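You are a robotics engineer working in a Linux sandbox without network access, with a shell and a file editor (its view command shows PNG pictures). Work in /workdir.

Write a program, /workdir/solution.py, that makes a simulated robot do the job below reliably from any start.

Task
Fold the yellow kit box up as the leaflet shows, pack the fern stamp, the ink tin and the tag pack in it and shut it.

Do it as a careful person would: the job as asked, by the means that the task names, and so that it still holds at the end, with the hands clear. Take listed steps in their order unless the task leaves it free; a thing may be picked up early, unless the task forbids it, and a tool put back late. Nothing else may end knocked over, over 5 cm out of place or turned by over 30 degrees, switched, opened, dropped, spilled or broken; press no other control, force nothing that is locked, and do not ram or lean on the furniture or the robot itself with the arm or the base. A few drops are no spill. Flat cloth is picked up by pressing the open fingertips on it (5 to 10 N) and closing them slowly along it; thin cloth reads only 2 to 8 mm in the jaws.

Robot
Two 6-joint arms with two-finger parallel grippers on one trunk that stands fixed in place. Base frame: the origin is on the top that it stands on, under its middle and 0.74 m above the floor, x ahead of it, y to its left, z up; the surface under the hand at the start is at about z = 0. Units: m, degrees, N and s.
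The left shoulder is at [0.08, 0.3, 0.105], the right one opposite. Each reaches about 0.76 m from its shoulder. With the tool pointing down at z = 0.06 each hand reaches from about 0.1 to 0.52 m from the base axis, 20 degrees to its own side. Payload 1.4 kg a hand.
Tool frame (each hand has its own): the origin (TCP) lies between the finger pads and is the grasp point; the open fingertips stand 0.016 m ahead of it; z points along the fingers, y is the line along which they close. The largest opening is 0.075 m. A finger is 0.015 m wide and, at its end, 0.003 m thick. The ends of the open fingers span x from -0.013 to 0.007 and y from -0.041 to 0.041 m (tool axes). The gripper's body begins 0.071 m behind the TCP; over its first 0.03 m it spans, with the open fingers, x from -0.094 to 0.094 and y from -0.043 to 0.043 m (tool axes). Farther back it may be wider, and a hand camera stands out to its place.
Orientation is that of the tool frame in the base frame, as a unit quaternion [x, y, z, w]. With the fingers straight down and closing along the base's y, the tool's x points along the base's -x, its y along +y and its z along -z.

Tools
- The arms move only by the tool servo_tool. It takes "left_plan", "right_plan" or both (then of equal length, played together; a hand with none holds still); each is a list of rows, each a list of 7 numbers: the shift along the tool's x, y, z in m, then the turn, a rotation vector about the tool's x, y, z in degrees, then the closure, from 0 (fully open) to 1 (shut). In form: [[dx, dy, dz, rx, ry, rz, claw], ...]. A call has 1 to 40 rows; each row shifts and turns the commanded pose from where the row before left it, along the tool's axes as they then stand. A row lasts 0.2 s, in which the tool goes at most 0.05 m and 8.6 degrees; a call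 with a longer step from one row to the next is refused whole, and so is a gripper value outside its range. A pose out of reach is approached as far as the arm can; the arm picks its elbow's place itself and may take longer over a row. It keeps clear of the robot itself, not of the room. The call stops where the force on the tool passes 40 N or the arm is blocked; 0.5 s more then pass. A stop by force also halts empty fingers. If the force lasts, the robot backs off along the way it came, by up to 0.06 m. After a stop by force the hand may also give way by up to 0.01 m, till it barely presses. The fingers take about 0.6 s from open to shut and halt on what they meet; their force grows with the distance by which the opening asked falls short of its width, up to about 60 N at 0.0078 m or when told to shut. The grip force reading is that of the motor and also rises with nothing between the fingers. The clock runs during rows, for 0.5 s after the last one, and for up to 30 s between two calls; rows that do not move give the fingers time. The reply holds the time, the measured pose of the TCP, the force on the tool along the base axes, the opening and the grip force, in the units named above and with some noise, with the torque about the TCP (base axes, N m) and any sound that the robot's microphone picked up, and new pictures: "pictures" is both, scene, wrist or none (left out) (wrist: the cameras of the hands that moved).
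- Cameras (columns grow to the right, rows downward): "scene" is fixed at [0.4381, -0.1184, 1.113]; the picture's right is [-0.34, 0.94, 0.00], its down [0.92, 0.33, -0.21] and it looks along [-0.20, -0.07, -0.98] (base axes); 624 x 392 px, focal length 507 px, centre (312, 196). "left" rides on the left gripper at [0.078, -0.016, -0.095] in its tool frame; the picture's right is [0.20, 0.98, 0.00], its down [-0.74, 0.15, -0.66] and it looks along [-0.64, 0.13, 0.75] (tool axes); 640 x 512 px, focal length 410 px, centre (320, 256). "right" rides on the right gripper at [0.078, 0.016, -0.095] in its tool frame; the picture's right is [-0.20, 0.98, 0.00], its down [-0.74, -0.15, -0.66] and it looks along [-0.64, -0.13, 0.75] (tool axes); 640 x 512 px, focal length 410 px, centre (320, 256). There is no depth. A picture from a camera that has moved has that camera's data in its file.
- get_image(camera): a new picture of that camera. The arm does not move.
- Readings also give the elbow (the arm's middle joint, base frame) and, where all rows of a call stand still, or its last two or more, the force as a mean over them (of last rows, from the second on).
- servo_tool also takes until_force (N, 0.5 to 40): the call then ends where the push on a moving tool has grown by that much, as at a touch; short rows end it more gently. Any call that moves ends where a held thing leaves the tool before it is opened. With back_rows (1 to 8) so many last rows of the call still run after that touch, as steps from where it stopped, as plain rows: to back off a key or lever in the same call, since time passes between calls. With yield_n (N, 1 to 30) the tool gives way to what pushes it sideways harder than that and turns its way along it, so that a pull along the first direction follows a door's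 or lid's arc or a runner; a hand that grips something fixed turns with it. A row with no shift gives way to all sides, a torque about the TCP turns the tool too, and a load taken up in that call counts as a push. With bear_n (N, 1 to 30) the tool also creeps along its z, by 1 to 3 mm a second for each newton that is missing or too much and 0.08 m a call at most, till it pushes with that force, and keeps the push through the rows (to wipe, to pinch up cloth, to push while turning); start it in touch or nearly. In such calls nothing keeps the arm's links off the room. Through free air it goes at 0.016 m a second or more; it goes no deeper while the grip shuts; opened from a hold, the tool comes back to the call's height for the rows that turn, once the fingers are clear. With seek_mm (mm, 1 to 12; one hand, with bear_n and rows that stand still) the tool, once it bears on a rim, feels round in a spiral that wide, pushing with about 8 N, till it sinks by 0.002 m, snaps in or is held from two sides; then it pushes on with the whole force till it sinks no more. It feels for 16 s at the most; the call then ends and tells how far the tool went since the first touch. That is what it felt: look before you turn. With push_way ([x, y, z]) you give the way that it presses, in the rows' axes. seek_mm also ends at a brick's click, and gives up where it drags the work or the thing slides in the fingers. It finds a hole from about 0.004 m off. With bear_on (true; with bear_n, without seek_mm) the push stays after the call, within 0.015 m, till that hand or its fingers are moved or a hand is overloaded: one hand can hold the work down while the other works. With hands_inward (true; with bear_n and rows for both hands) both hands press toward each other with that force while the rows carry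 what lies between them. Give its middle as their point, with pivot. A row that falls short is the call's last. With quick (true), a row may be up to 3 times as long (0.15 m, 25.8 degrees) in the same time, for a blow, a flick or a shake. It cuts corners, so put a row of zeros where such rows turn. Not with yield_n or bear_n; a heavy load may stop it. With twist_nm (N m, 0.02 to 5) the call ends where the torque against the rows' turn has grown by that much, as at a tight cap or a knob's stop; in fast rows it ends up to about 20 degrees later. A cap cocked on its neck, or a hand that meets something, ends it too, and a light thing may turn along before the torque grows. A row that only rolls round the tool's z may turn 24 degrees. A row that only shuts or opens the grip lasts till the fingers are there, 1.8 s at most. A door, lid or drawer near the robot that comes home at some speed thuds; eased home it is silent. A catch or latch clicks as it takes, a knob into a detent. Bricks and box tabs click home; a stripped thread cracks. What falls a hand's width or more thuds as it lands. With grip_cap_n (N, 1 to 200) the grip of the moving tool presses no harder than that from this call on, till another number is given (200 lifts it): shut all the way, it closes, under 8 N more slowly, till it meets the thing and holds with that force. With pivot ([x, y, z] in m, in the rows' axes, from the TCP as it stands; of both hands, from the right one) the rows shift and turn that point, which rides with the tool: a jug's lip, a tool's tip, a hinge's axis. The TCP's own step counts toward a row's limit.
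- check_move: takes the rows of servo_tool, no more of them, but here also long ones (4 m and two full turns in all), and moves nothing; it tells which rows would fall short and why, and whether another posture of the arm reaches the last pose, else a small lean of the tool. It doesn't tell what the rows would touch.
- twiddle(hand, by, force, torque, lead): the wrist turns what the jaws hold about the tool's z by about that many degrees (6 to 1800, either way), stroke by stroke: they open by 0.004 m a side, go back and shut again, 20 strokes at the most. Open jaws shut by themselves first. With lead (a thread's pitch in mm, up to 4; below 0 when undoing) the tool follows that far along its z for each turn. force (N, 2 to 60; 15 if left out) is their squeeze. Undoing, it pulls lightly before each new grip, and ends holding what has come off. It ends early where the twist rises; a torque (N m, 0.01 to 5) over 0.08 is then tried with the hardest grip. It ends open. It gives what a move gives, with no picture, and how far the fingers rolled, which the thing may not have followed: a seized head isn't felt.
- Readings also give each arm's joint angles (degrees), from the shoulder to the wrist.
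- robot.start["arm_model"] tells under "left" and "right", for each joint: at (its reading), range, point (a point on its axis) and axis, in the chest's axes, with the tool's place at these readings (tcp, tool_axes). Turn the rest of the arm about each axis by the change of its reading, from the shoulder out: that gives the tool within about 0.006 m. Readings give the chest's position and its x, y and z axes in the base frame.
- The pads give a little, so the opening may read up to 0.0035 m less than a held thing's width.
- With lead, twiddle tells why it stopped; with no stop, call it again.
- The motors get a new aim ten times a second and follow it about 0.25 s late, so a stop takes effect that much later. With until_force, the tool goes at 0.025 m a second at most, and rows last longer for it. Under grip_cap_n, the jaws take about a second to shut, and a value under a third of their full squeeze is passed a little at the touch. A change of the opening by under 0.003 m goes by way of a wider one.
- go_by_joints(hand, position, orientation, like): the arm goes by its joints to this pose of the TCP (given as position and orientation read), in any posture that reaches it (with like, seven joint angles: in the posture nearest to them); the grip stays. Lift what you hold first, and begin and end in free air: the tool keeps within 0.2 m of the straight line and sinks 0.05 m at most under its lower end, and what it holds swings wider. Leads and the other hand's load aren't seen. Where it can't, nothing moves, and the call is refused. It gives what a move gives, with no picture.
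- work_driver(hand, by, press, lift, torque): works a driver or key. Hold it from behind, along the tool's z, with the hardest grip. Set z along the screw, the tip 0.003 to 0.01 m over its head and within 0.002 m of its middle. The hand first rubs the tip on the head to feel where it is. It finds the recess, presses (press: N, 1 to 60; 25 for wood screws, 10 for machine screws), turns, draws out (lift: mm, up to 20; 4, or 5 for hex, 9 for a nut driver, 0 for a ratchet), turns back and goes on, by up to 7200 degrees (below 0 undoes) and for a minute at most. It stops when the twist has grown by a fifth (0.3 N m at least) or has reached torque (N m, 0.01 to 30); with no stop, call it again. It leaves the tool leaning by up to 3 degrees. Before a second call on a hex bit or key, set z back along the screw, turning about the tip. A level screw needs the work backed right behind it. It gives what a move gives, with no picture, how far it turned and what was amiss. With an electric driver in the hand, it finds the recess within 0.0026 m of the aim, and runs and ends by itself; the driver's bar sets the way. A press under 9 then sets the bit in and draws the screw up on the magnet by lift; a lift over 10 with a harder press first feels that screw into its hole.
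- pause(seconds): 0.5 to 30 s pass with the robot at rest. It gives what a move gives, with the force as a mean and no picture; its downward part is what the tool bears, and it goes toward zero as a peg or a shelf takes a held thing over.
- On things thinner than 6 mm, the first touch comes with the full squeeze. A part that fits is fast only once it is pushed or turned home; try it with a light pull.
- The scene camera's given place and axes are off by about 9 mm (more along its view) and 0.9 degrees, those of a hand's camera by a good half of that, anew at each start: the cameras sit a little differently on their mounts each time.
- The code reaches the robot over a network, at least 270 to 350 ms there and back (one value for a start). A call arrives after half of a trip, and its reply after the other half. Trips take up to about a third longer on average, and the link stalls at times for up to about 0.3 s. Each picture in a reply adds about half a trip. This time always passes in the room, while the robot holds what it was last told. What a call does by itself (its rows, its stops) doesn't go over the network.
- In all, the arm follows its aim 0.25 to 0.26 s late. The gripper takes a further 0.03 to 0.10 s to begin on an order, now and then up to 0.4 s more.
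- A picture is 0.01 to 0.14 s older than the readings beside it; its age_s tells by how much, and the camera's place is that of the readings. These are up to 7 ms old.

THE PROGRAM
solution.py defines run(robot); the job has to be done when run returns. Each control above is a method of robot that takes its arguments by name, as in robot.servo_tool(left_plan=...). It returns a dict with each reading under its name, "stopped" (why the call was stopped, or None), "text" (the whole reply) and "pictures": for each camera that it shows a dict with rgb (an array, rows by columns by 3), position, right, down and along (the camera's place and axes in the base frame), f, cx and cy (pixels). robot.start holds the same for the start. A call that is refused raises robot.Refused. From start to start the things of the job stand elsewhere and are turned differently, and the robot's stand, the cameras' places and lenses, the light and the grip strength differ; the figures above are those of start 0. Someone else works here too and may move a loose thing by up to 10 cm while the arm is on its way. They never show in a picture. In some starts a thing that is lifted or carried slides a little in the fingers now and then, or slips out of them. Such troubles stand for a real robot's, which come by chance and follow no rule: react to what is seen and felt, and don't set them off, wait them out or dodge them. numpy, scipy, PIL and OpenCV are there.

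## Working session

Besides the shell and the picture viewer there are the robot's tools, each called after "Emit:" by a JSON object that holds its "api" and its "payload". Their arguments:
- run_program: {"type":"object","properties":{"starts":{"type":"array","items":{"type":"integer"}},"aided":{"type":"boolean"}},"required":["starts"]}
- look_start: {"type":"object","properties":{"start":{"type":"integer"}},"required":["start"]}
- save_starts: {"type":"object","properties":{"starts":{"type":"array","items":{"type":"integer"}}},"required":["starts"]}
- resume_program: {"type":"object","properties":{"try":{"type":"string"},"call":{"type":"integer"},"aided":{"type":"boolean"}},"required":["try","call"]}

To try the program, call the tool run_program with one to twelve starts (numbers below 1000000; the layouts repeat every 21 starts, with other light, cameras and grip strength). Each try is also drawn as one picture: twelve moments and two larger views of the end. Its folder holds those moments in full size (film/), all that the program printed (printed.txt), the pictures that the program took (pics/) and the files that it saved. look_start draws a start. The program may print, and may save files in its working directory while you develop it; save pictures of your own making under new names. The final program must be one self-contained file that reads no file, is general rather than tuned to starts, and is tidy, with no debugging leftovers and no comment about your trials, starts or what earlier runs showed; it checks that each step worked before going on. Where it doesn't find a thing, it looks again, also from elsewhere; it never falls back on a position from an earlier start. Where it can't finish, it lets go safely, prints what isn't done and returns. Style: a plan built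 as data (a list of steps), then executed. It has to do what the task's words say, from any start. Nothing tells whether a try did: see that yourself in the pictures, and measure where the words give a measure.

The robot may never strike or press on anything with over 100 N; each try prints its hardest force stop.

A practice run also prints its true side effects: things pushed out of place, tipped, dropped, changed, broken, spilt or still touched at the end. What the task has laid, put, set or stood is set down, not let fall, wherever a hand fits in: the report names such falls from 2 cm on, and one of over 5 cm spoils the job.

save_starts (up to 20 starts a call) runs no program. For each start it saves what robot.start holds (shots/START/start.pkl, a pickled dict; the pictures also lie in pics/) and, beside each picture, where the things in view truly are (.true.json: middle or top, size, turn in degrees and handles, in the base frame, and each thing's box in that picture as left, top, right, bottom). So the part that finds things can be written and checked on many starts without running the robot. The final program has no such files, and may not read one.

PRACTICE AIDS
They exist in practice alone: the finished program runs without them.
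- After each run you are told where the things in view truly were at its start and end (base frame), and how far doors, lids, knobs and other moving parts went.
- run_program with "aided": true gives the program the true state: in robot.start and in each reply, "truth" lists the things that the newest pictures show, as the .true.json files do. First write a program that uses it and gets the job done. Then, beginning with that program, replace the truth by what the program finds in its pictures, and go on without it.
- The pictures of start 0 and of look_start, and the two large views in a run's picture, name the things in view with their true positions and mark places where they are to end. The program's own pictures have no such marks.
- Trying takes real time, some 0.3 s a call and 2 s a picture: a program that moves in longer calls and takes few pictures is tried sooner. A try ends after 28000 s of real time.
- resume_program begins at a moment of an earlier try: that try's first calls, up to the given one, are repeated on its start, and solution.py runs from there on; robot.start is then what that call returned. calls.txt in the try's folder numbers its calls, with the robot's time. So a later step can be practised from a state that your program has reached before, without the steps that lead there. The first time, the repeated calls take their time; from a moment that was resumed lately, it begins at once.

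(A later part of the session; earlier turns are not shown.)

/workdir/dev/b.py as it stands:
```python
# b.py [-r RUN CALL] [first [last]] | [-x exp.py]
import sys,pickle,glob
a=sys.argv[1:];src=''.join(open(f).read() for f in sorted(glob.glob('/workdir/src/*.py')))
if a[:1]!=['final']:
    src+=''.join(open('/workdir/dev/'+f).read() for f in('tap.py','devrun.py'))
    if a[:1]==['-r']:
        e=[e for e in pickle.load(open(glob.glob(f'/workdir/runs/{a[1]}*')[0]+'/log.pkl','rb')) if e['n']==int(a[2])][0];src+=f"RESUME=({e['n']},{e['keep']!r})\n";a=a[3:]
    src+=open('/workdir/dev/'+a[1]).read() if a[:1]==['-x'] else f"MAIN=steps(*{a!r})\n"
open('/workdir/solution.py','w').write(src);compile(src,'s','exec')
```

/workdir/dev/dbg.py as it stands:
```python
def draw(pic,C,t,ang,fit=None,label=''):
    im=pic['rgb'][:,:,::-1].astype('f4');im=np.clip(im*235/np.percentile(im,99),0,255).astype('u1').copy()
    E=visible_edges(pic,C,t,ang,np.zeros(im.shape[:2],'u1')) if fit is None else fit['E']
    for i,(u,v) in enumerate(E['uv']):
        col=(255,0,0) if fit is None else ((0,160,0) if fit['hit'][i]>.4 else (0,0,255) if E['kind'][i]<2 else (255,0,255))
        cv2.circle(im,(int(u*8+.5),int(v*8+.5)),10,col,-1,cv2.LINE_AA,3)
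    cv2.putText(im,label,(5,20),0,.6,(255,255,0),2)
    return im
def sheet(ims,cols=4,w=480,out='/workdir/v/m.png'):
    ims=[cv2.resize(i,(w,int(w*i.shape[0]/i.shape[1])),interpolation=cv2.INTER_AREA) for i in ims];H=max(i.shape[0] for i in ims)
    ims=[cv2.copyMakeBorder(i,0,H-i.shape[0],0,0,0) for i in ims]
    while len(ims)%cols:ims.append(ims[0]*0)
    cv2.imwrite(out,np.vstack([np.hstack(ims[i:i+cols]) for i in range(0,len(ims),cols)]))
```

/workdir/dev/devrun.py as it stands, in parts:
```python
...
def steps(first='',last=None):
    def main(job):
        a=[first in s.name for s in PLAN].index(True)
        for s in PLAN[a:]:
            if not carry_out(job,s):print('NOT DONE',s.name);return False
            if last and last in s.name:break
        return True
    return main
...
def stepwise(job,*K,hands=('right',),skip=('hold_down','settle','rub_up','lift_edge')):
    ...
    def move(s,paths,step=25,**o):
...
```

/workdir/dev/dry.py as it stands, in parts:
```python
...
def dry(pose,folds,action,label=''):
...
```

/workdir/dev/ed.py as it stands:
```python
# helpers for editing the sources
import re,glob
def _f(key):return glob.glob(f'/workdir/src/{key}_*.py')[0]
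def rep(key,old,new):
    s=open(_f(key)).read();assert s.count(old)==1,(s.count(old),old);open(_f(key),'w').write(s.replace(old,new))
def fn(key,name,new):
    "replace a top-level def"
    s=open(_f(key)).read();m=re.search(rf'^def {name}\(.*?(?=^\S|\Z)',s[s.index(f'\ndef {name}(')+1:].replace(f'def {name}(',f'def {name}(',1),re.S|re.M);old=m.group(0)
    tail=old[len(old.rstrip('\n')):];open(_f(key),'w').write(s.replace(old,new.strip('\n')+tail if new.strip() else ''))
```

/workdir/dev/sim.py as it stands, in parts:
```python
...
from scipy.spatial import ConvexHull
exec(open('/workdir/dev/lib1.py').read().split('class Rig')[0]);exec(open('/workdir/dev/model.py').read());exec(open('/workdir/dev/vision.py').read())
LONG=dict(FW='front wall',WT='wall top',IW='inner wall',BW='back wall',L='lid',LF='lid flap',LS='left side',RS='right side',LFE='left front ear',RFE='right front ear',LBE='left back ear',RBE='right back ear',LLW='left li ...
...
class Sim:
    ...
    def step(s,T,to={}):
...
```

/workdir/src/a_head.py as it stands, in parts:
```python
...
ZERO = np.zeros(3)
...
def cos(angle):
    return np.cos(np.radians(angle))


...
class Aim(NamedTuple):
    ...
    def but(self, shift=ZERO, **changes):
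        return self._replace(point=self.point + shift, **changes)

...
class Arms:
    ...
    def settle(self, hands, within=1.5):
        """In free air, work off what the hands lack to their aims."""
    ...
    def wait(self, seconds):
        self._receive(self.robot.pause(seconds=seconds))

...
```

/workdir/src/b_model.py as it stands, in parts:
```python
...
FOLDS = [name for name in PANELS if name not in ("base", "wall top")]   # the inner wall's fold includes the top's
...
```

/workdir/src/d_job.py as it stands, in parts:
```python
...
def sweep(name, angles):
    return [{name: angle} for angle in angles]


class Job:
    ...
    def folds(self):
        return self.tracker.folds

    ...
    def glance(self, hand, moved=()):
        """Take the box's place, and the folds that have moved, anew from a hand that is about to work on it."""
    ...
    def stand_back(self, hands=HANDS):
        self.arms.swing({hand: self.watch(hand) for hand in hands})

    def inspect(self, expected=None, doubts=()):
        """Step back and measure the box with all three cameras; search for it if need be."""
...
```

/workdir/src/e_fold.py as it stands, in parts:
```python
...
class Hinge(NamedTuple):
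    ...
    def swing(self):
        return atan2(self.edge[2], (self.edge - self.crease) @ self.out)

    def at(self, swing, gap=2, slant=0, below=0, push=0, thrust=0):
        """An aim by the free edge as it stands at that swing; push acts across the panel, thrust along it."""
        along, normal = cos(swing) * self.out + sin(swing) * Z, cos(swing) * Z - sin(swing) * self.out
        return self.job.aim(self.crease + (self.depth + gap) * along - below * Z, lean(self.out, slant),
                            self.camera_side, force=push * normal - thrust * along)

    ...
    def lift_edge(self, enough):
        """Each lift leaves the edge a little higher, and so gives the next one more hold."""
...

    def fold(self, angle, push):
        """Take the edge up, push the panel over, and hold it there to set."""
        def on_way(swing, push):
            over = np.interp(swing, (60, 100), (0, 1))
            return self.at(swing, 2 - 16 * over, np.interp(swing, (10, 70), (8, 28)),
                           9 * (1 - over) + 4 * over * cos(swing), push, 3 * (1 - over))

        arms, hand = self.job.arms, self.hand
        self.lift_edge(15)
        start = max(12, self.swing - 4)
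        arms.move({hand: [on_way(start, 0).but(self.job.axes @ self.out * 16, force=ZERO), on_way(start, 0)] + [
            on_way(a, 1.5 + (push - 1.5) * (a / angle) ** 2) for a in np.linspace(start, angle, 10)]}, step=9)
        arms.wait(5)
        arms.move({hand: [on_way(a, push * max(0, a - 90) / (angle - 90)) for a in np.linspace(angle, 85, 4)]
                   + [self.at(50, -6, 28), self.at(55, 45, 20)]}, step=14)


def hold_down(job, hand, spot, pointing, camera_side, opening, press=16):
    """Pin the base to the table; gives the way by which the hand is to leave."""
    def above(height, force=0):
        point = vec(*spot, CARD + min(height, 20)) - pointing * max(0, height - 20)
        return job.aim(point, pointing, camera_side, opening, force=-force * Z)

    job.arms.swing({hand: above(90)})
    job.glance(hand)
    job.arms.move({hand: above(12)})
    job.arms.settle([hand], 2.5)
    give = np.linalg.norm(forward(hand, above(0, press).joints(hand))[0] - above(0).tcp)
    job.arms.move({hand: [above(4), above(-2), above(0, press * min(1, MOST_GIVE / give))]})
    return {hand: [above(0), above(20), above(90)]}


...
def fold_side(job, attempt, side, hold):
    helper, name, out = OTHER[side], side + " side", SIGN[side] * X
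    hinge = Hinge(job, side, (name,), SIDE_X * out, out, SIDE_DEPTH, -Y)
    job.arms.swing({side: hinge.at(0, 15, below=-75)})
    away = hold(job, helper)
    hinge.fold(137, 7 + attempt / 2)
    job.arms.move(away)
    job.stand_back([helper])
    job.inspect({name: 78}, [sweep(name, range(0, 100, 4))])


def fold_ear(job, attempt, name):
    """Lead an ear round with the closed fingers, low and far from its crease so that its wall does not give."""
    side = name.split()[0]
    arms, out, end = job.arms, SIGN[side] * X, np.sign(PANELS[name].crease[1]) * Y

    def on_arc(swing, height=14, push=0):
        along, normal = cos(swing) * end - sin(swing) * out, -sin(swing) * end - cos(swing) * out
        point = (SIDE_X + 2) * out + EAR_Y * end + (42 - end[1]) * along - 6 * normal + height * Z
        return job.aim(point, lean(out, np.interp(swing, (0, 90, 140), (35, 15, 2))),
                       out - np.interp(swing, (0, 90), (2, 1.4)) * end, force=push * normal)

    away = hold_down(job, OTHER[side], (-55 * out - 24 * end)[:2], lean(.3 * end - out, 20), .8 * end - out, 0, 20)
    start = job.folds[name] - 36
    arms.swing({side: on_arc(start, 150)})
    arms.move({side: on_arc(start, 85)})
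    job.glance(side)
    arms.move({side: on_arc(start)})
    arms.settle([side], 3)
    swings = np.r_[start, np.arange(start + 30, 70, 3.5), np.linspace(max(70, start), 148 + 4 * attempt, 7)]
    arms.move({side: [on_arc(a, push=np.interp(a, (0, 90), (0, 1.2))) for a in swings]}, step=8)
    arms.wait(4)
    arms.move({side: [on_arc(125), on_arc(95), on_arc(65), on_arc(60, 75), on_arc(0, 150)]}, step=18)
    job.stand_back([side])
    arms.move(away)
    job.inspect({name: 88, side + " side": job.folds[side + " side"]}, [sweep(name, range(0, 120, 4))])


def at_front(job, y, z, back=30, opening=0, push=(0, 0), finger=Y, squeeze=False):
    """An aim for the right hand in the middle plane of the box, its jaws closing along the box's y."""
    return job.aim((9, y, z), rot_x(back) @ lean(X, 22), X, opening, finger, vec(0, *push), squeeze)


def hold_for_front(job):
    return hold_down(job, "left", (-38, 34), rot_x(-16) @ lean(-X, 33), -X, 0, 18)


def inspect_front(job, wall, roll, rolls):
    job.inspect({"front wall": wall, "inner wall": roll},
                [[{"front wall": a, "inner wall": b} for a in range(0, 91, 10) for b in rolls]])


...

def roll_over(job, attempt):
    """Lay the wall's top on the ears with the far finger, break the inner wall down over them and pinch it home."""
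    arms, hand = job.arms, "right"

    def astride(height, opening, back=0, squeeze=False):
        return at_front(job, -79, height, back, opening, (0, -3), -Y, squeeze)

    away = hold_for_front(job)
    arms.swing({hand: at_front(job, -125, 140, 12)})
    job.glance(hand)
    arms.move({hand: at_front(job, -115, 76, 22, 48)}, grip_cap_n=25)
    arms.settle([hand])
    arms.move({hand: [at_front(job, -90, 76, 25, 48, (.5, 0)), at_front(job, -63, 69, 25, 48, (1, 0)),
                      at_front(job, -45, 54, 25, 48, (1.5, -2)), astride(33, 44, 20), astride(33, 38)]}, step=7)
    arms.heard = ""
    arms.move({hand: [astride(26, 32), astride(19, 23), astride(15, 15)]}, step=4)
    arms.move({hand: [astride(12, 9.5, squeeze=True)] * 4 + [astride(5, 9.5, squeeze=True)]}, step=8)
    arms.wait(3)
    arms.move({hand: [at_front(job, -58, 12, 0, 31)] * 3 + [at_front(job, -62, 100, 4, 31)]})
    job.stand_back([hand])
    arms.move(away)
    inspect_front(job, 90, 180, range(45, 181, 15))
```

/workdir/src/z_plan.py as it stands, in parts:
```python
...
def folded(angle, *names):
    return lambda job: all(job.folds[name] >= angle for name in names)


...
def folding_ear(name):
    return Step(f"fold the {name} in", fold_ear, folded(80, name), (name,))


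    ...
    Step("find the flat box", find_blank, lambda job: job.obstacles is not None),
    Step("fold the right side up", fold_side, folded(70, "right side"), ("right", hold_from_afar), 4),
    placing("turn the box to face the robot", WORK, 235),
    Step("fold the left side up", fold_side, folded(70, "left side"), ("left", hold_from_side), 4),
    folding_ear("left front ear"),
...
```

```bash
cd /workdir; cat > /tmp/e.py <<'E'
import sys;sys.path.insert(0,'/workdir/dev')
from ed import *
s=open('/workdir/src/e_fold.py').read()
old=s[s.index('    def fold(self, angle, push):'):s.index('def hold_down')]
rep('e',old,'''    def fold(self, angle, push):
        """Take the edge up, push the panel over, and press it there to set."""
        def on_way(swing, push):
            over = np.interp(swing, (60, 100), (0, 1))
            return self.at(swing, 2 - 16 * over, np.interp(swing, (10, 70), (8, 28)),
                           9 * (1 - over) + 4 * over * cos(swing), push, 3 * (1 - over))

        arms, hand = self.job.arms, self.hand
        self.lift_edge(15)
        start = np.clip(self.swing - 4, 12, 70)
        arms.move({hand: [on_way(start, 0).but(self.job.axes @ self.out * 16, force=ZERO), on_way(start, 0)] + [
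            on_way(a, min(push, np.interp(a, (0, 60, 100, 137, 160), (1.5, 2.5, 4.4, 7, 20))))
            for a in np.linspace(start, angle, 11)]}, step=9)
        arms.wait(5)
        arms.move({hand: [on_way(a, min(push, max(0, a - 95) / 9)) for a in np.linspace(angle - 15, 85, 4)]
                   + [self.at(50, -6, 28), self.at(55, 45, 20)]}, step=14)


''')
rep('e','''    hinge.fold(137, 7 + attempt / 2)
    job.arms.move(away)
    job.stand_back([helper])
    job.inspect({name: 78}, [sweep(name, range(0, 100, 4))])
''','''    again = attempt * (job.folds[name] > 60)
    hinge.fold(156 + 3 * again, 16.5 + 1.5 * again)
    job.arms.move(away)
    job.stand_back([helper])
    ears = side + " front ear", side + " back ear"      # the pressing spreads them
    job.inspect({name: 90, **dict.fromkeys(ears, -25)},
                [sweep(name, range(0, 112, 4)), [dict.fromkeys(ears, angle) for angle in range(-60, 5, 4)]])
''')
rep('e','start = job.folds[name] - 36','start = job.folds[name] - 30')
rep('e','np.arange(start + 30, 70, 3.5)','np.arange(start + 24, 70, 4)')
fn('e','roll_over','''
def roll_over(job, attempt):
    """Lay the wall's top on the ears with the far finger, break the inner wall down over them and pinch it home."""
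    arms, hand = job.arms, "right"

    def astride(height, opening, back=0, squeeze=False):
        return at_front(job, -80, height, back, opening, (0, -1), -Y, squeeze)

    away = hold_for_front(job)
    arms.swing({hand: at_front(job, -125, 140, 12)})
    job.glance(hand)
    arms.move({hand: at_front(job, -115, 76, 22, 52)}, grip_cap_n=25)
    arms.settle([hand])
    arms.move({hand: [at_front(job, *row) for row in (
        (-90, 78, 25, 52, (.5, 0)), (-64, 78, 25, 52, (1, 0)), (-44, 72, 25, 52, (1.5, 0)), (-37, 60, 22, 52, (1, -1)),
        (-37, 46, 18, 52, (0, -4)), (-42, 33, 14, 48, (-1, -4)), (-52, 23, 10, 36, (-2, -3)))]}, step=7)
    arms.heard = ""
    arms.move({hand: [astride(17, 24, 6), astride(16, 17, 3), astride(15, 13)]}, step=4)
    arms.move({hand: [astride(12, 9.5, squeeze=True)] * 4 + [astride(5, 9.5, squeeze=True)]}, step=8)
    arms.wait(3)
    arms.move({hand: [at_front(job, -58, 12, 0, 31)] * 3 + [at_front(job, -62, 100, 4, 31)]})
    job.stand_back([hand])
    arms.move(away)
    inspect_front(job, 90, 180, range(45, 181, 15))
''')
rep('z','folded(70, "right side")','folded(86, "right side")')
rep('z','folded(70, "left side")','folded(86, "left side")')
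rep('z','folded(80, name)','folded(76, name)')
E
python3 /tmp/e.py
cat > dev/e10.py <<'E'
def HOOK(job,step):
    if 'roll' in step.name:stepwise(job,'FW','WT','IW','RS','LFE','RFE')
MAIN=steps()
E
python3 dev/b.py -x e10.py; cat > /tmp/a.py <<'E'
exec(open('/workdir/dev/dry.py').read())
F={'left side':90,'right side':90}
for p in((322,-62,-90),):
  dry(p,{},lambda j:roll_over(j,0),'roll')
  for s in FOLDS:
    if 'ear' in s:dry(p,{**F,s:-35},lambda j:fold_ear(j,0,s),s)
E
python3 /tmp/a.py; grep -n "friction" dev/sim.py | cut -c1-220; sed -n 1,30p dev/t.py | cut -c1-200
```

```text
roll (322, -62, -90) roll_over arms 38 lbody-rbody
left front ear (322, -62, -90) 
left back ear (322, -62, -90) 
right front ear (322, -62, -90) fold_ear leanr -28 
right back ear (322, -62, -90) 
39:            J=lambda i,ax:f'<joint name="{h}{i}" axis="{ax}" frictionloss="{[.4,.7,.6,.06,.06,.05][i]*rng.uniform(.6,1.4)}" armature="{.03 if i<3 else .003}"/>'
58:        things+=f'<body name="yellow t-shirt" pos="{S([*sh,0])}"><joint type="slide" axis="1 0 0" frictionloss="1.2"/><joint type="slide" axis="0 1 0" frictionloss="1.2"/>'+mesh(prism([(-110,-35),(-40,-80),(90,-80),(1
64:<default><geom friction="{mut} .005 .0001" solref=".004 1" solimp=".98 .995 .001"/><default class="card"><geom density="170" friction=".4 .005 .0001" rgba=".85 .68 .16 1"/></default><default class="arm"><geom friction
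exec(open('/workdir/dev/rep.py').read())
first,_,last=sys.argv[1].rpartition(':')
for a in sys.argv[2:]:
    TAG='s'+a;print('#### start',a);j=again(first,last) if first else fresh(int(a),last,edge=480)
```

```bash
cd /workdir; sed -i 's/density="170" friction=".4 /density="170" friction=".5 /' dev/sim.py; time N=20 ./t2 'left front ear' 15 7; grep "see3" /tmp/o15 /tmp/o7 | cut -c1-140
```

```text
#### start 15
NOT DONE fold the right side up
== @65 end t=139.0
#### start 7
NOT DONE fold the right side up
== @64 end t=134.8
/tmp/o15:   @10 see3 0.97 8.8,-1.7,0.5
/tmp/o15:   @19 see3 0.98 3.4,-1.9,-0.1
/tmp/o15:   @46 see3 0.97 0.6,-0.5,-0.0 RS~79(83) RFE~-0 RBE~-1
/tmp/o15:   @65 see3 0.95 0.2,-0.3,-0.0 RS~82(85) RFE~0 RBE~-1
/tmp/o7:   @10 see3 0.97 -0.9,-3.7,-0.1
/tmp/o7:   @46 see3 0.97 -0.1,-0.1,0.0 RS~79(82) RFE~1 RBE~-0
/tmp/o7:   @64 see3 0.96 -0.4,0.0,0.1 RS~81(84) RFE~1 RBE~-0
real	0m32.511s
user	1m3.869s
sys	0m0.271s
```

```bash
cd /workdir; grep -h "S~" runs/04[0-4]*/out.txt | cut -c1-100 | head -12; sed -i 's/folded(86, /folded(84, /' src/z_plan.py; python3 dev/b.py -x e10.py
```

```text
   @54 see3 0.91 -6.3,0.1,0.3 RS~79
   @66 see3 0.00 96.0,-175.0,-65.0 BW~0(-9) L~0(-12) RS~79
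   @66 see3 0.00 148.0,-108.0,142.0 BW~0(-9) L~0(-12) RS~79
   @76 see3 0.00 148.0,-108.0,142.0 BW~0(-9) L~0(-12) RS~79
   @76 see3 0.01 31.0,48.0,-113.0 BW~0(-9) L~0(-12) RS~79
   @218 see3 0.91 0.1,-0.4,0.6 LS~77
   @247 see3 0.91 0.2,0.2,0.5 LS~77 LFE~1 LBE~8
   @275 see3 0.90 0.5,0.4,0.9 LS~72 LFE~4 LBE~94
   @54 see3 0.91 -5.9,-0.1,-0.4 RS~79
   @67 see3 0.92 -5.9,-0.3,-0.2 RS~78
   @94 see3 0.95 -3.6,-0.5,-0.2 LS~3
   @121 see3 0.96 -2.5,-0.8,-0.0 LS~78
```

Emit:
{"api": "run_program", "payload": {"starts": [12,7,8,1], "aided": true}}

```text
start 12: the program ran to its end; ended at 589 s after 256 calls; force stops 0; side effects: none; picture: runs/051_start12/film.png
truly, at the start (base frame, m): yellow kit box middle [0.163, -0.112, 0.002], turned -1.0 degrees; fern stamp middle [0.371, -0.436, 0.015], turned 90.0 degrees; yellow kit box inside top [0.163, -0.11, 0.003], turned -1.0 degrees; ink tin middle [0.283, -0.436, 0.015], turned 90.0 degrees; tag pack middle [0.195, -0.435, 0.015], turned 90.0 degrees; orange t-shirt middle [0.272, -0.6, 0.03], its own corners (two of the hem, then the upper outer ends) [[0.243, -0.572, 0.001], [0.243, -0.592, 0.003], [0.291, -0.685, 0.001], [0.211, -0.532, 0.006]], the middle of its top edge [0.385, -0.558, 0.006], 21% lying open; yellow t-shirt middle [0.25, 0.234, 0.032], its own corners (two of the hem, then the upper outer ends) [[0.282, 0.212, 0.001], [0.282, 0.232, 0.003], [0.234, 0.324, 0.001], [0.314, 0.172, 0.006]], the middle of its top edge [0.138, 0.2, 0.004], 21% lying open; folded teal t-shirt middle [0.025, -0.625, 0.031], turned 91.0 degrees; baren knob middle [0.155, -0.78, 0.017], turned -90.0 degrees; folded teal t-shirt middle [0.015, -0.629, 0.01], turned 89.0 degrees; goods board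 middle [0.283, -0.436, 0.003], turned 90.0 degrees; yellow kit box right lid wing middle [0.265, 0.086, 0.002], turned to -0.0 degrees (shut 90.0, open 0.0); yellow kit box lid flap middle [0.166, 0.175, 0.003], turned to 0.0 degrees (shut 90.0, open 0.0); yellow kit box lid middle [0.165, 0.084, 0.002], turned to 0.4 degrees (shut 90.0, open 0.0); yellow kit box right back ear middle [0.274, -0.013, 0.002], turned to -0.0 degrees (shut 90.0, open 0.0); yellow kit box inner wall middle [0.161, -0.267, 0.002], turned to 0.0 degrees (shut 90.0, open 0.0)
truly, at the end (base frame, m): yellow kit box middle [0.326, -0.069, 0.002], turned -89.0 degrees; fern stamp middle [0.371, -0.436, 0.015], turned 90.0 degrees; yellow kit box inside top [0.327, -0.069, 0.003], turned -89.0 degrees; ink tin middle [0.283, -0.436, 0.015], turned 90.0 degrees; tag pack middle [0.195, -0.435, 0.015], turned 90.0 degrees; yellow t-shirt middle [0.252, 0.229, 0.031], its own corners (two of the hem, then the upper outer ends) [[0.282, 0.212, 0.001], [0.282, 0.231, 0.003], [0.234, 0.324, 0.001], [0.325, 0.17, 0.006]], the middle of its top edge [0.141, 0.172, 0.004], 23% lying open; yellow kit box right front ear middle [0.254, -0.127, 0.025], turned to 90.0 degrees (shut 90.0, open 0.0); yellow kit box inner wall middle [0.236, -0.071, 0.064], turned to 19.4 degrees (shut 90.0, open 0.0); yellow kit box wall top middle [0.22, -0.071, 0.042], turned to 58.6 degrees (shut 90.0, open 0.0); yellow kit box right side middle [0.328, -0.155, 0.026], turned to 91.0 degrees (shut 90.0, open 0.0); yellow kit box left side middle [0.324, 0.019, 0.026], turned to 86.0 degrees (shut 90.0, open 0.0); yellow kit box front wall middle [0.234, -0.071, 0.02], turned to 50.6 degrees (shut 90.0, open 0.0); yellow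 kit box left front ear middle [0.25, -0.011, 0.028], turned to 86.9 degrees (shut 90.0, open 0.0); yellow kit box right back ear middle [0.4, -0.126, 0.025], turned to 91.0 degrees (shut 90.0, open 0.0); yellow kit box left back ear middle [0.397, -0.006, 0.027], turned to 90.8 degrees (shut 90.0, open 0.0); goods board middle [0.283, -0.436, 0.003], turned 90.0 degrees
truly, parts that move: yellow kit box right lid wing turns from 90 (shut) to 0 (open) degrees: -0 at the start, -0 to -0 on the way, -0 at the end; yellow kit box lid flap turns from 90 (shut) to 0 (open) degrees: 0 at the start, 0 to 0 on the way, 0 at the end; yellow kit box lid turns from 90 (shut) to 0 (open) degrees: 0.4 at the start, -1.8 to 0.4 on the way, -1.3 at the end; yellow kit box right back ear turns from 90 (shut) to 0 (open) degrees: -0 at the start, -65.6 to 156.6 on the way, 91 at the end; yellow kit box inner wall turns from 90 (shut) to 0 (open) degrees: 0 at the start, -0.4 to 36.7 on the way, 19.4 at the end; yellow kit box back wall turns from 90 (shut) to 0 (open) degrees: 0.2 at the start, -2 to 0.3 on the way, -0 at the end; yellow kit box right side turns from 90 (shut) to 0 (open) degrees: -0 at the start, -0 to 157.1 on the way, 91 at the end; yellow kit box left side turns from 90 (shut) to 0 (open) degrees: -0 at the start, -0 to 146.9 on the way, 86 at the end

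start 7: the program ran to its end; ended at 674 s after 327 calls; force stops 1, the hardest at 40 N; side effects: none; picture: runs/051_start7/film.png
truly, at the start (base frame, m): yellow kit box middle [0.264, -0.109, 0.002], turned 32.0 degrees; fern stamp middle [0.378, -0.389, 0.015], turned 90.0 degrees; yellow kit box inside top [0.263, -0.108, 0.003], turned 32.0 degrees; ink tin middle [0.29, -0.39, 0.015], turned 90.0 degrees; tag pack middle [0.202, -0.39, 0.015], turned 90.0 degrees; yellow kit box inner wall middle [0.346, -0.241, 0.002], turned to 0.0 degrees (shut 90.0, open 0.0); yellow t-shirt middle [0.3, 0.234, 0.032], its own corners (two of the hem, then the upper outer ends) [[0.332, 0.212, 0.001], [0.332, 0.232, 0.003], [0.284, 0.324, 0.001], [0.364, 0.172, 0.006]], the middle of its top edge [0.189, 0.2, 0.004], 21% lying open; yellow kit box wall top middle [0.332, -0.218, 0.002], turned to -0.0 degrees (shut 90.0, open 0.0); yellow kit box front wall middle [0.317, -0.195, 0.002], turned to -0.0 degrees (shut 90.0, open 0.0); goods board middle [0.29, -0.39, 0.003], turned 90.0 degrees; yellow kit box right front ear middle [0.412, -0.138, 0.002], turned to -0.0 degrees (shut 90.0, open 0.0); yellow kit box left front ear middle [0.224, -0.255, 0.002], turned to -0.0 degrees (shut 90.0, open 0.0); yellow kit box right lid wing middle [0.243, 0.113, 0.002], turned to 0.0 degrees (shut 90.0, open 0.0); yellow kit box right side middle [0.357, -0.051, 0.002], turned to 0.0 degrees (shut 90.0, open 0.0); yellow kit box left side middle [0.17, -0.168, 0.002], turned to 0.0 degrees (shut 90.0, open 0.0); yellow kit box right back ear middle [0.304, 0.034, 0.002], turned to 0.0 degrees (shut 90.0, open 0.0)
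truly, at the end (base frame, m): yellow kit box middle [0.336, -0.064, 0.002], turned -88.0 degrees; fern stamp middle [0.378, -0.389, 0.015], turned 90.0 degrees; yellow kit box inside top [0.338, -0.064, 0.003], turned -88.0 degrees; ink tin middle [0.29, -0.39, 0.015], turned 90.0 degrees; tag pack middle [0.202, -0.39, 0.015], turned 90.0 degrees; yellow t-shirt middle [0.3, 0.234, 0.032], its own corners (two of the hem, then the upper outer ends) [[0.332, 0.212, 0.001], [0.332, 0.232, 0.003], [0.284, 0.324, 0.001], [0.364, 0.172, 0.006]], the middle of its top edge [0.188, 0.2, 0.004], 21% lying open; yellow kit box right front ear middle [0.264, -0.123, 0.025], turned to 88.9 degrees (shut 90.0, open 0.0); yellow kit box inner wall middle [0.251, -0.066, 0.058], turned to 36.5 degrees (shut 90.0, open 0.0); yellow kit box right side middle [0.338, -0.15, 0.026], turned to 90.4 degrees (shut 90.0, open 0.0); yellow kit box wall top middle [0.23, -0.067, 0.042], turned to 58.5 degrees (shut 90.0, open 0.0); yellow kit box left side middle [0.333, 0.023, 0.026], turned to 89.2 degrees (shut 90.0, open 0.0); yellow kit box front wall middle [0.244, -0.067, 0.02], turned to 50.9 degrees (shut 90.0, open 0.0); yellow kit box left front ear middle [0.26, -0.008, 0.026], turned to 87.4 degrees (shut 90.0, open 0.0); yellow kit box right back ear middle [0.412, -0.121, 0.025], turned to 88.6 degrees (shut 90.0, open 0.0); yellow kit box left back ear middle [0.407, -0.002, 0.026], turned to 90.7 degrees (shut 90.0, open 0.0); goods board middle [0.29, -0.39, 0.003], turned 90.0 degrees
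truly, parts that move: yellow kit box inner wall turns from 90 (shut) to 0 (open) degrees: 0 at the start, -0.4 to 65.7 on the way, 36.5 at the end; yellow kit box wall top turns from 90 (shut) to 0 (open) degrees: -0 at the start, -0 to 102.3 on the way, 58.5 at the end; yellow kit box front wall turns from 90 (shut) to 0 (open) degrees: -0 at the start, -0 to 90.9 on the way, 50.9 at the end; yellow kit box right front ear turns from 90 (shut) to 0 (open) degrees: -0 at the start, -68.8 to 152.5 on the way, 88.9 at the end; yellow kit box left front ear turns from 90 (shut) to 0 (open) degrees: -0 at the start, -50.2 to 150.3 on the way, 87.4 at the end; yellow kit box right lid wing turns from 90 (shut) to 0 (open) degrees: 0 at the start, 0 to 0.1 on the way, 0 at the end; yellow kit box right side turns from 90 (shut) to 0 (open) degrees: 0 at the start, 0 to 158.1 on the way, 90.4 at the end; yellow kit box left side turns from 90 (shut) to 0 (open) degrees: 0 at the start, 0 to 152.7 on the way, 89.2 at the end

start 8: the program ran to its end; ended at 161 s after 78 calls; force stops 0; side effects: kit box on the floor; tee yellow on the floor; tee yellow was pushed out of place; picture: runs/051_start8/film.png
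truly, at the start (base frame, m): yellow kit box middle [0.202, -0.104, 0.002], turned -2.0 degrees; fern stamp middle [0.346, -0.433, 0.015], turned 84.0 degrees; yellow kit box inside top [0.202, -0.103, 0.003], turned -2.0 degrees; ink tin middle [0.258, -0.424, 0.015], turned 84.0 degrees; tag pack middle [0.171, -0.414, 0.015], turned 84.0 degrees; orange t-shirt middle [0.272, -0.601, 0.03], its own corners (two of the hem, then the upper outer ends) [[0.243, -0.572, 0.001], [0.243, -0.592, 0.003], [0.291, -0.685, 0.001], [0.211, -0.532, 0.006]], the middle of its top edge [0.384, -0.557, 0.007], 21% lying open; yellow t-shirt middle [0.25, 0.234, 0.033], its own corners (two of the hem, then the upper outer ends) [[0.282, 0.212, 0.001], [0.282, 0.232, 0.003], [0.234, 0.324, 0.001], [0.313, 0.173, 0.007]], the middle of its top edge [0.137, 0.201, 0.008], 20% lying open; folded teal t-shirt middle [0.025, -0.625, 0.031], turned 91.0 degrees; baren knob middle [0.155, -0.78, 0.017], turned -90.0 degrees; goods board middle [0.258, -0.424, 0.003], turned 84.0 degrees; yellow kit box lid flap middle [0.209, 0.183, 0.005], turned to -0.0 degrees (shut 90.0, open 0.0); yellow kit box right lid wing middle [0.307, 0.092, 0.004], turned to -0.0 degrees (shut 90.0, open 0.0); baren cover middle [0.125, -0.885, 0.011], turned 90.0 degrees; yellow kit box lid middle [0.207, 0.092, 0.004], turned to 0.6 degrees (shut 90.0, open 0.0); yellow kit box right back ear middle [0.315, -0.007, 0.002], turned to -0.0 degrees (shut 90.0, open 0.0); yellow kit box left lid wing middle [0.107, 0.097, 0.004], turned to -0.0 degrees (shut 90.0, open 0.0)
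truly, at the end (base frame, m): fern stamp middle [0.346, -0.433, 0.015], turned 84.0 degrees; ink tin middle [0.258, -0.424, 0.015], turned 84.0 degrees; tag pack middle [0.171, -0.414, 0.015], turned 84.0 degrees; goods board middle [0.258, -0.424, 0.003], turned 84.0 degrees; box leaflet middle [-0.215, 0.059, 0.133], turned 94.0 degrees
truly, parts that move: yellow kit box lid flap turns from 90 (shut) to 0 (open) degrees: -0 at the start, -0 to -0 on the way, -0 at the end; yellow kit box right lid wing turns from 90 (shut) to 0 (open) degrees: -0 at the start, -0 to -0 on the way, -0 at the end; yellow kit box lid turns from 90 (shut) to 0 (open) degrees: 0.6 at the start, -11.7 to 0.7 on the way, -11.7 at the end; yellow kit box right back ear turns from 90 (shut) to 0 (open) degrees: -0 at the start, -34.7 to 0.1 on the way, -15.1 at the end; yellow kit box left lid wing turns from 90 (shut) to 0 (open) degrees: -0 at the start, -0 to -0 on the way, -0 at the end; yellow kit box back wall turns from 90 (shut) to 0 (open) degrees: 0.6 at the start, -12.3 to 0.7 on the way, -8.3 at the end; yellow kit box left side turns from 90 (shut) to 0 (open) degrees: 0 at the start, 0 to 0.3 on the way, 0.3 at the end; yellow kit box left back ear turns from 90 (shut) to 0 (open) degrees: -0 at the start, -0 to 0.2 on the way, 0.2 at the end

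start 1: the program ran to its end; ended at 140 s after 65 calls; force stops 0; side effects: none; picture: runs/051_start1/film.png
truly, at the start (base frame, m): yellow kit box middle [0.241, -0.12, 0.002], turned -1.0 degrees; fern stamp middle [0.327, -0.405, 0.015], turned 101.0 degrees; yellow kit box inside top [0.241, -0.118, 0.003], turned -1.0 degrees; ink tin middle [0.24, -0.422, 0.015], turned 101.0 degrees; tag pack middle [0.154, -0.438, 0.015], turned 101.0 degrees; orange t-shirt middle [0.275, -0.594, 0.032], its own corners (two of the hem, then the upper outer ends) [[0.243, -0.572, 0.001], [0.243, -0.592, 0.003], [0.291, -0.684, 0.001], [0.211, -0.532, 0.006]], the middle of its top edge [0.386, -0.56, 0.004], 21% lying open; folded teal t-shirt middle [0.025, -0.625, 0.031], turned 91.0 degrees; yellow t-shirt middle [0.25, 0.234, 0.032], its own corners (two of the hem, then the upper outer ends) [[0.282, 0.212, 0.001], [0.282, 0.232, 0.003], [0.234, 0.324, 0.001], [0.314, 0.173, 0.007]], the middle of its top edge [0.139, 0.2, 0.004], 21% lying open; folded teal t-shirt middle [0.015, -0.629, 0.01], turned 89.0 degrees; goods board middle [0.24, -0.422, 0.003], turned 101.0 degrees; yellow kit box lid flap middle [0.246, 0.167, 0.004], turned to 0.0 degrees (shut 90.0, open 0.0); yellow kit box right lid wing middle [0.345, 0.078, 0.003], turned to -0.0 degrees (shut 90.0, open 0.0); yellow kit box lid middle [0.244, 0.076, 0.003], turned to 0.4 degrees (shut 90.0, open 0.0); yellow kit box inner wall middle [0.239, -0.275, 0.002], turned to 0.0 degrees (shut 90.0, open 0.0); yellow kit box wall top middle [0.239, -0.248, 0.002], turned to 0.0 degrees (shut 90.0, open 0.0); yellow kit box right back ear middle [0.353, -0.021, 0.002], turned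 to 0.0 degrees (shut 90.0, open 0.0)
truly, at the end (base frame, m): yellow kit box middle [0.238, -0.123, 0.002], turned -1.0 degrees; fern stamp middle [0.327, -0.405, 0.015], turned 101.0 degrees; yellow kit box inside top [0.238, -0.121, 0.003], turned -1.0 degrees; ink tin middle [0.24, -0.422, 0.015], turned 101.0 degrees; yellow kit box lid middle [0.242, 0.073, 0.003], turned to 0.2 degrees (shut 90.0, open 0.0); yellow kit box left front ear middle [0.125, -0.223, 0.002], turned to -0.0 degrees (shut 90.0, open 0.0); yellow kit box left lid wing middle [0.141, 0.078, 0.003], turned to -0.0 degrees (shut 90.0, open 0.0); yellow kit box wall top middle [0.235, -0.251, 0.002], turned to 0.0 degrees (shut 90.0, open 0.0); yellow kit box inner wall middle [0.235, -0.278, 0.002], turned to 0.0 degrees (shut 90.0, open 0.0); yellow kit box front wall middle [0.236, -0.224, 0.002], turned to 0.4 degrees (shut 90.0, open 0.0); yellow kit box lid flap middle [0.244, 0.164, 0.004], turned to 0.0 degrees (shut 90.0, open 0.0); yellow kit box back wall middle [0.24, -0.022, 0.002], turned to 0.5 degrees (shut 90.0, open 0.0); yellow kit box left back ear middle [0.129, -0.021, 0.002], turned to 0.2 degrees (shut 90.0, open 0.0); yellow t-shirt middle [0.25, 0.234, 0.032], its own corners (two of the hem, then the upper outer ends) [[0.282, 0.212, 0.001], [0.282, 0.232, 0.003], [0.234, 0.324, 0.001], [0.313, 0.171, 0.008]], the middle of its top edge [0.138, 0.2, 0.004], 21% lying open; yellow kit box left side middle [0.127, -0.121, 0.002], turned to 0.2 degrees (shut 90.0, open 0.0); yellow kit box right lid wing middle [0.342, 0.074, 0.003], turned to -0.0 degrees (shut 90.0, open 0.0)
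truly, parts that move: yellow kit box lid flap turns from 90 (shut) to 0 (open) degrees: 0 at the start, 0 to 0 on the way, 0 at the end; yellow kit box right lid wing turns from 90 (shut) to 0 (open) degrees: -0 at the start, -0 to -0 on the way, -0 at the end; yellow kit box lid turns from 90 (shut) to 0 (open) degrees: 0.4 at the start, 0.1 to 0.5 on the way, 0.2 at the end; yellow kit box inner wall turns from 90 (shut) to 0 (open) degrees: 0 at the start, 0 to 0 on the way, 0 at the end; yellow kit box wall top turns from 90 (shut) to 0 (open) degrees: 0 at the start, 0 to 0 on the way, 0 at the end; yellow kit box right back ear turns from 90 (shut) to 0 (open) degrees: 0 at the start, 0 to 0.1 on the way, 0.1 at the end; yellow kit box left lid wing turns from 90 (shut) to 0 (open) degrees: -0 at the start, -0 to -0 on the way, -0 at the end; yellow kit box back wall turns from 90 (shut) to 0 (open) degrees: 0.3 at the start, 0.3 to 0.6 on the way, 0.5 at the end
```

```bash
cd /workdir; for d in runs/051*; do echo $d; grep -v "rub_up\|lift_edge\|see1" $d/out.txt | cut -c1-150 | head -90; done | head -150
```

```text
runs/051_start1
== @0 find the flat box
   @10 see3 0.95 8.0,-1.5,-0.1
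   @19 see3 0.81 11.8,-2.2,0.3
== @21 fold the right side up
#26 hold_down t51 lF0,0,22 w0  box=242,-122,2,-1,0  
#37 fold t78 rF13,-5,13 w0  box=237,-121,1,-1,0 RS=12  
#39 fold t87 rF-1,-1,0 w0  RS=21  
   @46 see3 0.86 11.1,-2.6,0.4 RS~19(21) RFE~-0 RBE~0
#52 hold_down t111 lF0,1,24 w0  box=238,-123,1,-1,0  
#56 fold t120 rF11,0,14 w0  RS=84  
#58 fold t130 rF-2,0,-1 w0  RS=48  
   @65 see3 0.81 12.4,-2.6,0.5 RS~61(48) RFE~-7(-0) RBE~-7(0)
NOT DONE fold the right side up
== @65 end t=138.7
runs/051_start12
== @0 find the flat box
   @10 see3 0.92 -8.1,-4.0,0.4
   @19 see3 0.85 -5.9,-1.6,0.5
== @21 fold the right side up
#37 fold t84 rF8,1,18 w0  RBE=-20 RFE=-20 RS=144  
#38 fold t90  RBE=-66 RFE=-66 RS=157  
#39 fold t93 rF2,0,0 w0  RBE=-31 RFE=-31 RS=90  
   @46 see3 0.91 -6.8,-0.6,-0.3 RS~91 RFE~-31 RBE~-32
== @46 turn the box to face the robot
#51 slide t118 rF0,0,-1 w2  box=160,-113,2,-1,0  
#52 slide t127 rF0,0,0 w2  box=326,-140,34,-53,11 BW=-2 FW=2 IW=1 L=-1 RS=80 WT=1 t-shirt=252,229,31,0,0  
#53 slide t131 rF0,-1,0 w2  box=329,-82,5,-90,2 RS=88  
#54 slide t135 rF0,0,-1 w44  box=329,-82,2,-90,0 FW=1 L=-1  
   @59 see3 0.93 -5.2,-0.6,-0.1 RS~89
== @59 fold the left side up
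#64 hold_down t149 rF1,0,20 w0  BW=0  
#80 fold t189 lF1,8,15 w0  FW=0 LBE=-16 LFE=-16 LS=143  
#81 fold t195  LBE=-28 LFE=-28 LS=147  
#82 fold t199 lF1,0,0 w0  LBE=-13 LFE=-13 LS=86  
   @89 see3 0.96 -3.4,-0.2,-0.3 LS~85 LFE~-12 LBE~-13
== @89 fold the left front ear in
#93 hold_down t217 rF1,1,21 w0  RS=87  
#100 fold_ear t236 lF-1,2,0 w0  LFE=149 LS=82  
#102 fold_ear t245 lF0,-1,0 w0  LFE=87  
   @109 see3 0.96 -2.6,1.1,-0.0 LS~81 LFE~87
== @109 fold the left back ear in
#119 fold_ear t283 lF2,-1,1 w0  LBE=159  
#121 fold_ear t292 lF1,0,-1 w0  LBE=92 LS=80  
   @128 see3 0.96 -2.7,0.7,0.1 LS~80 LBE~93
== @128 make room for the right hand
#133 slide t316 rF0,0,0 w2  box=329,-85,2,-90,0 RS=90  
#134 slide t318 rF-1,-2,0 w2  box=324,-64,4,-90,1 BW=-1  
#135 slide t321 rF-1,0,0 w44  box=325,-63,2,-91,0  
   @140 see3 0.95 -3.0,0.4,0.7 RS~89
== @140 fold the right front ear in
#144 hold_down t333 lF1,-1,23 w0  BW=0  
#149 fold_ear t351 rF-1,0,-1 w0  RFE=136 RS=84  
#150 fold_ear t352 rF-1,0,0 w0  RFE=156 RS=82  
#152 fold_ear t361 rF-1,0,0 w0  RFE=91  
   @159 see3 0.96 -2.8,0.8,-0.3 RS~82 RFE~91
== @159 fold the right back ear in
#168 fold_ear t399 rF3,0,1 w0  RBE=136 RS=84  
#169 fold_ear t400 rF2,1,0 w0  RBE=156 RS=82  
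#171 fold_ear t409 rF-2,-1,-2 w0  RBE=91  
   @178 see3 0.95 -3.7,1.3,-0.4 RS~82 RBE~91
== @178 crease the top of the front wall
#198 crease_wall_top t470 rF-4,-1,1 w0  FW=46 IW=9 WT=30  
#199 crease_wall_top t474  FW=48 IW=8 WT=27  
#200 crease_wall_top t476 rF0,0,-1 w60  FW=24 IW=1 WT=15  
#201 crease_wall_top t481 rF-2,1,1 w2  FW=43 IW=7 WT=24  
#202 crease_wall_top t485 rF-1,-1,4 w2  FW=1 IW=12 WT=101  
#203 crease_wall_top t490  IW=10 WT=102  
#204 crease_wall_top t492 rF-1,-2,-4 w2  FW=47 IW=2 WT=62  
#206 crease_wall_top t499 rF0,0,-2 w45  FW=24 WT=58  
   @213 see3 0.90 -4.0,0.3,-0.2 FW~23 IW~61
== @213 fold the front wall up
#221 raise_front_wall t528 rF-6,0,0 w0  FW=90 LFE=98 RFE=96 WT=55  
#223 raise_front_wall t536 rF0,-1,-1 w0  FW=50 LFE=87 RFE=91  
   @230 see3 0.86 -3.5,0.0,-0.1 FW~49 IW~58
== @230 roll the front wall over
#235 roll_over t558 rF-1,-1,0 w0  IW=1  
#237 t560  act 6.2,-119.6,76.7 lag -1,1,-1 z -21,20 F -0,-0,1 w52.0 g0 box 326,-64,-90 FW=49.7 WT=55.2 IW=1.2 RS=81.6 LFE=86.9 RFE=91.0
#238 t562  act 7.4,-94.9,76.1 lag -2,1,2 z -21,23 F 1,-0,2 w52.0 g0 box 326,-64,-90 FW=57.9 WT=59.5 IW=1.3 RS=81.6 LFE=86.9 RFE=91.0
#239 t563  act 7.6,-67.7,77.1 lag -2,-0,1 z -21,23 F -1,-1,-0 w52.0 g0 box 326,-64,-90 FW=74.1 WT=64.6 IW=1.4 RS=81.6 LFE=86.9 RFE=91.0
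#240 t565  act 7.1,-46.9,72.0 lag -1,-1,-0 z -21,23 F 1,-0,1 w52.0 g0 box 326,-64,-90 FW=85.8 WT=67.8 IW=2.7 RS=82.4 LFE=97.2 RFE=96.1
#241 t566  act 6.6,-39.6,61.3 lag -1,-1,-1 z -21,21 F 1,-2,1 w52.0 g0 box 326,-64,-90 FW=90.5 WT=75.7 IW=4.8 RS=85.9 LFE=103.9 RFE=102.5
#242 t568  act 6.5,-43.1,44.0 lag -1,2,2 z -21,16 F 0,-1,3 w52.0 g1 box 326,-64,-90 FW=87.6 WT=96.0 IW=10.6 RS=91.4 LFE=95.4 RFE=95.7
#243 t570  act 5.9,-44.5,40.5 lag -0,-2,-8 z -21,14 F 2,-2,8 w48.0 g0 box 326,-64,-90 FW=87.8 WT=95.4 IW=16.6 RS=91.7 LFE=94.9 RFE=95.3
#244 t571  act 3.0,-50.6,33.7 lag 3,-8,-11 z -22,12 F -0,0,2 w39.2 g1 box 329,-64,-90 FW=87.0 WT=91.0 IW=36.7 RS=91.4 LFE=89.5 RFE=90.8
roll the front wall over: a move fell short: stopped in row 3 (right hand): the held thing left the tool; the commanded pose is now the measured one
#245 t573  act 2.3,-65.5,29.9 lag 1,0,-0 z -22,12 F 0,-0,1 w53.2 g0 box 326,-64,-90 FW=85.5 WT=89.2 IW=30.8 RS=91.1 LFE=89.4 RFE=90.0
#246 t575  act 28.8,-86.4,99.4 lag -2,4,3 z -22,11 F 0,-0,-0 w53.2 g0 box 326,-69,-89 FW=50.7 WT=58.6 IW=19.4 RS=91.0 LFE=87.0 RFE=90.0
#247 t576  act 52.6,-84.7,147.2 lag -2,2,3 z -21,11 F 1,-0,-2 w53.2 g0 box 326,-69,-89 FW=50.7 WT=58.6 IW=19.4 RS=91.0 LFE=87.0 RFE=90.0
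#249 t580  act 52.4,-84.6,148.3 lag 0,-0,-1 z -21,11 F -1,0,-1 w53.2 g0 box 326,-69,-89 FW=50.6 WT=58.6 IW=19.4 RS=91.0 LFE=86.9 RFE=90.0
#250 t581  act 53.5,-84.4,152.7 lag 0,-0,-3 z -22,11 F -0,0,-1 w53.2 g0 box 326,-69,-89 FW=50.6 WT=58.6 IW=19.4 RS=91.0 LFE=86.9 RFE=90.0
   @256 see3 0.54 -3.5,-0.9,0.2 IW~57(78) LS~80(86) RS~82(91)
NOT DONE roll the front wall over
== @256 end t=586.8
runs/051_start7
== @0 find the flat box
   @10 see3 0.96 -9.7,-0.1,0.4
   @19 see3 0.92 -11.2,1.1,0.0
== @21 fold the right side up
fold the right side up: a move fell short: stopped in row 3 (right hand): the force on the tool passed its limit at 40 N (the readings are from after 
   @40 see3 0.94 -9.1,2.2,-0.1
#69 fold t132 rF6,4,17 w0  RBE=-19 RFE=-19 RS=144  
#70 fold t137  RBE=-69 RFE=-69 RS=158  
#71 fold t141 rF2,2,1 w0  RBE=-32 RFE=-32 RS=90  
   @78 see3 0.92 -8.9,2.7,0.3 RS~90 RFE~-32 RBE~-34
== @78 turn the box to face the robot
#85 slide t178 rF2,0,-1 w2  box=359,-139,31,-30,10 BW=-3 FW=2 L=-2 RS=80  
#86 slide t183 rF1,0,1 w2  box=333,-81,5,-90,2 BW=-1 FW=1 RS=88  
#87 slide t186 rF-1,-1,-1 w44  box=333,-81,2,-90,1  
   @92 see3 0.93 -7.7,2.4,-0.2 RS~89
== @92 fold the left side up
#100 hold_down t202 rF1,0,21 w0  BW=0  
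#123 fold t252 lF0,9,18 w0  FW=0 LBE=-18 LFE=-18 LS=144  
#124 fold t258  LBE=-50 LFE=-50 LS=153  
#125 fold t262 lF0,-1,-1 w0  LBE=-27 LFE=-27 LS=88  
   @132 see3 0.95 -6.4,2.6,-0.2 LS~88 LFE~-27 LBE~-27
== @132 fold the left front ear in
#142 fold_ear t296 lF-1,0,0 w0  LFE=138 LS=84  
#143 fold_ear t297 lF-1,0,0 w0  LFE=150 LS=83  
#145 fold_ear t306 lF-1,0,1 w0  LFE=87  
   @152 see3 0.93 -7.1,3.6,-0.3 LS~81 LFE~87
== @152 fold the left back ear in
#162 fold_ear t342 lF1,0,0 w0  LBE=138  
#163 fold_ear t344 lF3,-2,1 w0  LBE=158 LS=80  
#165 fold_ear t352 lF0,0,-1 w0  LBE=92  
   @172 see3 0.93 -7.1,2.9,-0.2 LS~79 LBE~92
== @172 make room for the right hand
#180 slide t379 rF-2,0,-1 w2  box=330,-63,4,-90,1  
#181 slide t382 rF0,0,0 w44  box=330,-63,2,-90,0  
   @186 see3 0.93 -6.4,3.2,0.3 RS~88
== @186 fold the right front ear in
#199 fold_ear t414 rF-2,-1,0 w0  RFE=127  
#200 fold_ear t415 rF-2,0,-1 w0  RFE=152 RS=82  
#202 fold_ear t424 rF0,1,-1 w0  RFE=89  
   @209 see3 0.92 -6.6,3.2,0.2 RS~82 RFE~89
== @209 fold the right back ear in
#223 fold_ear t466 rF2,0,0 w0  RBE=128 RS=89  
#224 fold_ear t467 rF0,0,1 w0  RBE=153 RS=82  
#226 fold_ear t476 rF-2,0,-1 w0  RBE=89  
   @233 see3 0.92 -6.8,3.4,0.1 RS~82 RBE~89
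== @233 crease the top of the front wall
#262 crease_wall_top t546 rF-3,-1,0 w0  FW=50 IW=8 WT=25  
#263 crease_wall_top t549  WT=23  
#264 crease_wall_top t552 rF0,-1,-1 w60  FW=25 IW=1 WT=13  
#265 crease_wall_top t558 rF0,0,0 w2  FW=47 IW=6 WT=22  
#266 crease_wall_top t561 rF-1,-1,4 w2  FW=2 IW=12 WT=101  
#267 crease_wall_top t566  IW=10 WT=102  
#268 crease_wall_top t568 rF-1,1,-3 w2  FW=50 IW=1 WT=60  
#270 crease_wall_top t574 rF1,0,0 w45  FW=26 WT=58  
   @277 see3 0.86 -7.0,2.8,-0.3 FW~25 IW~60
```

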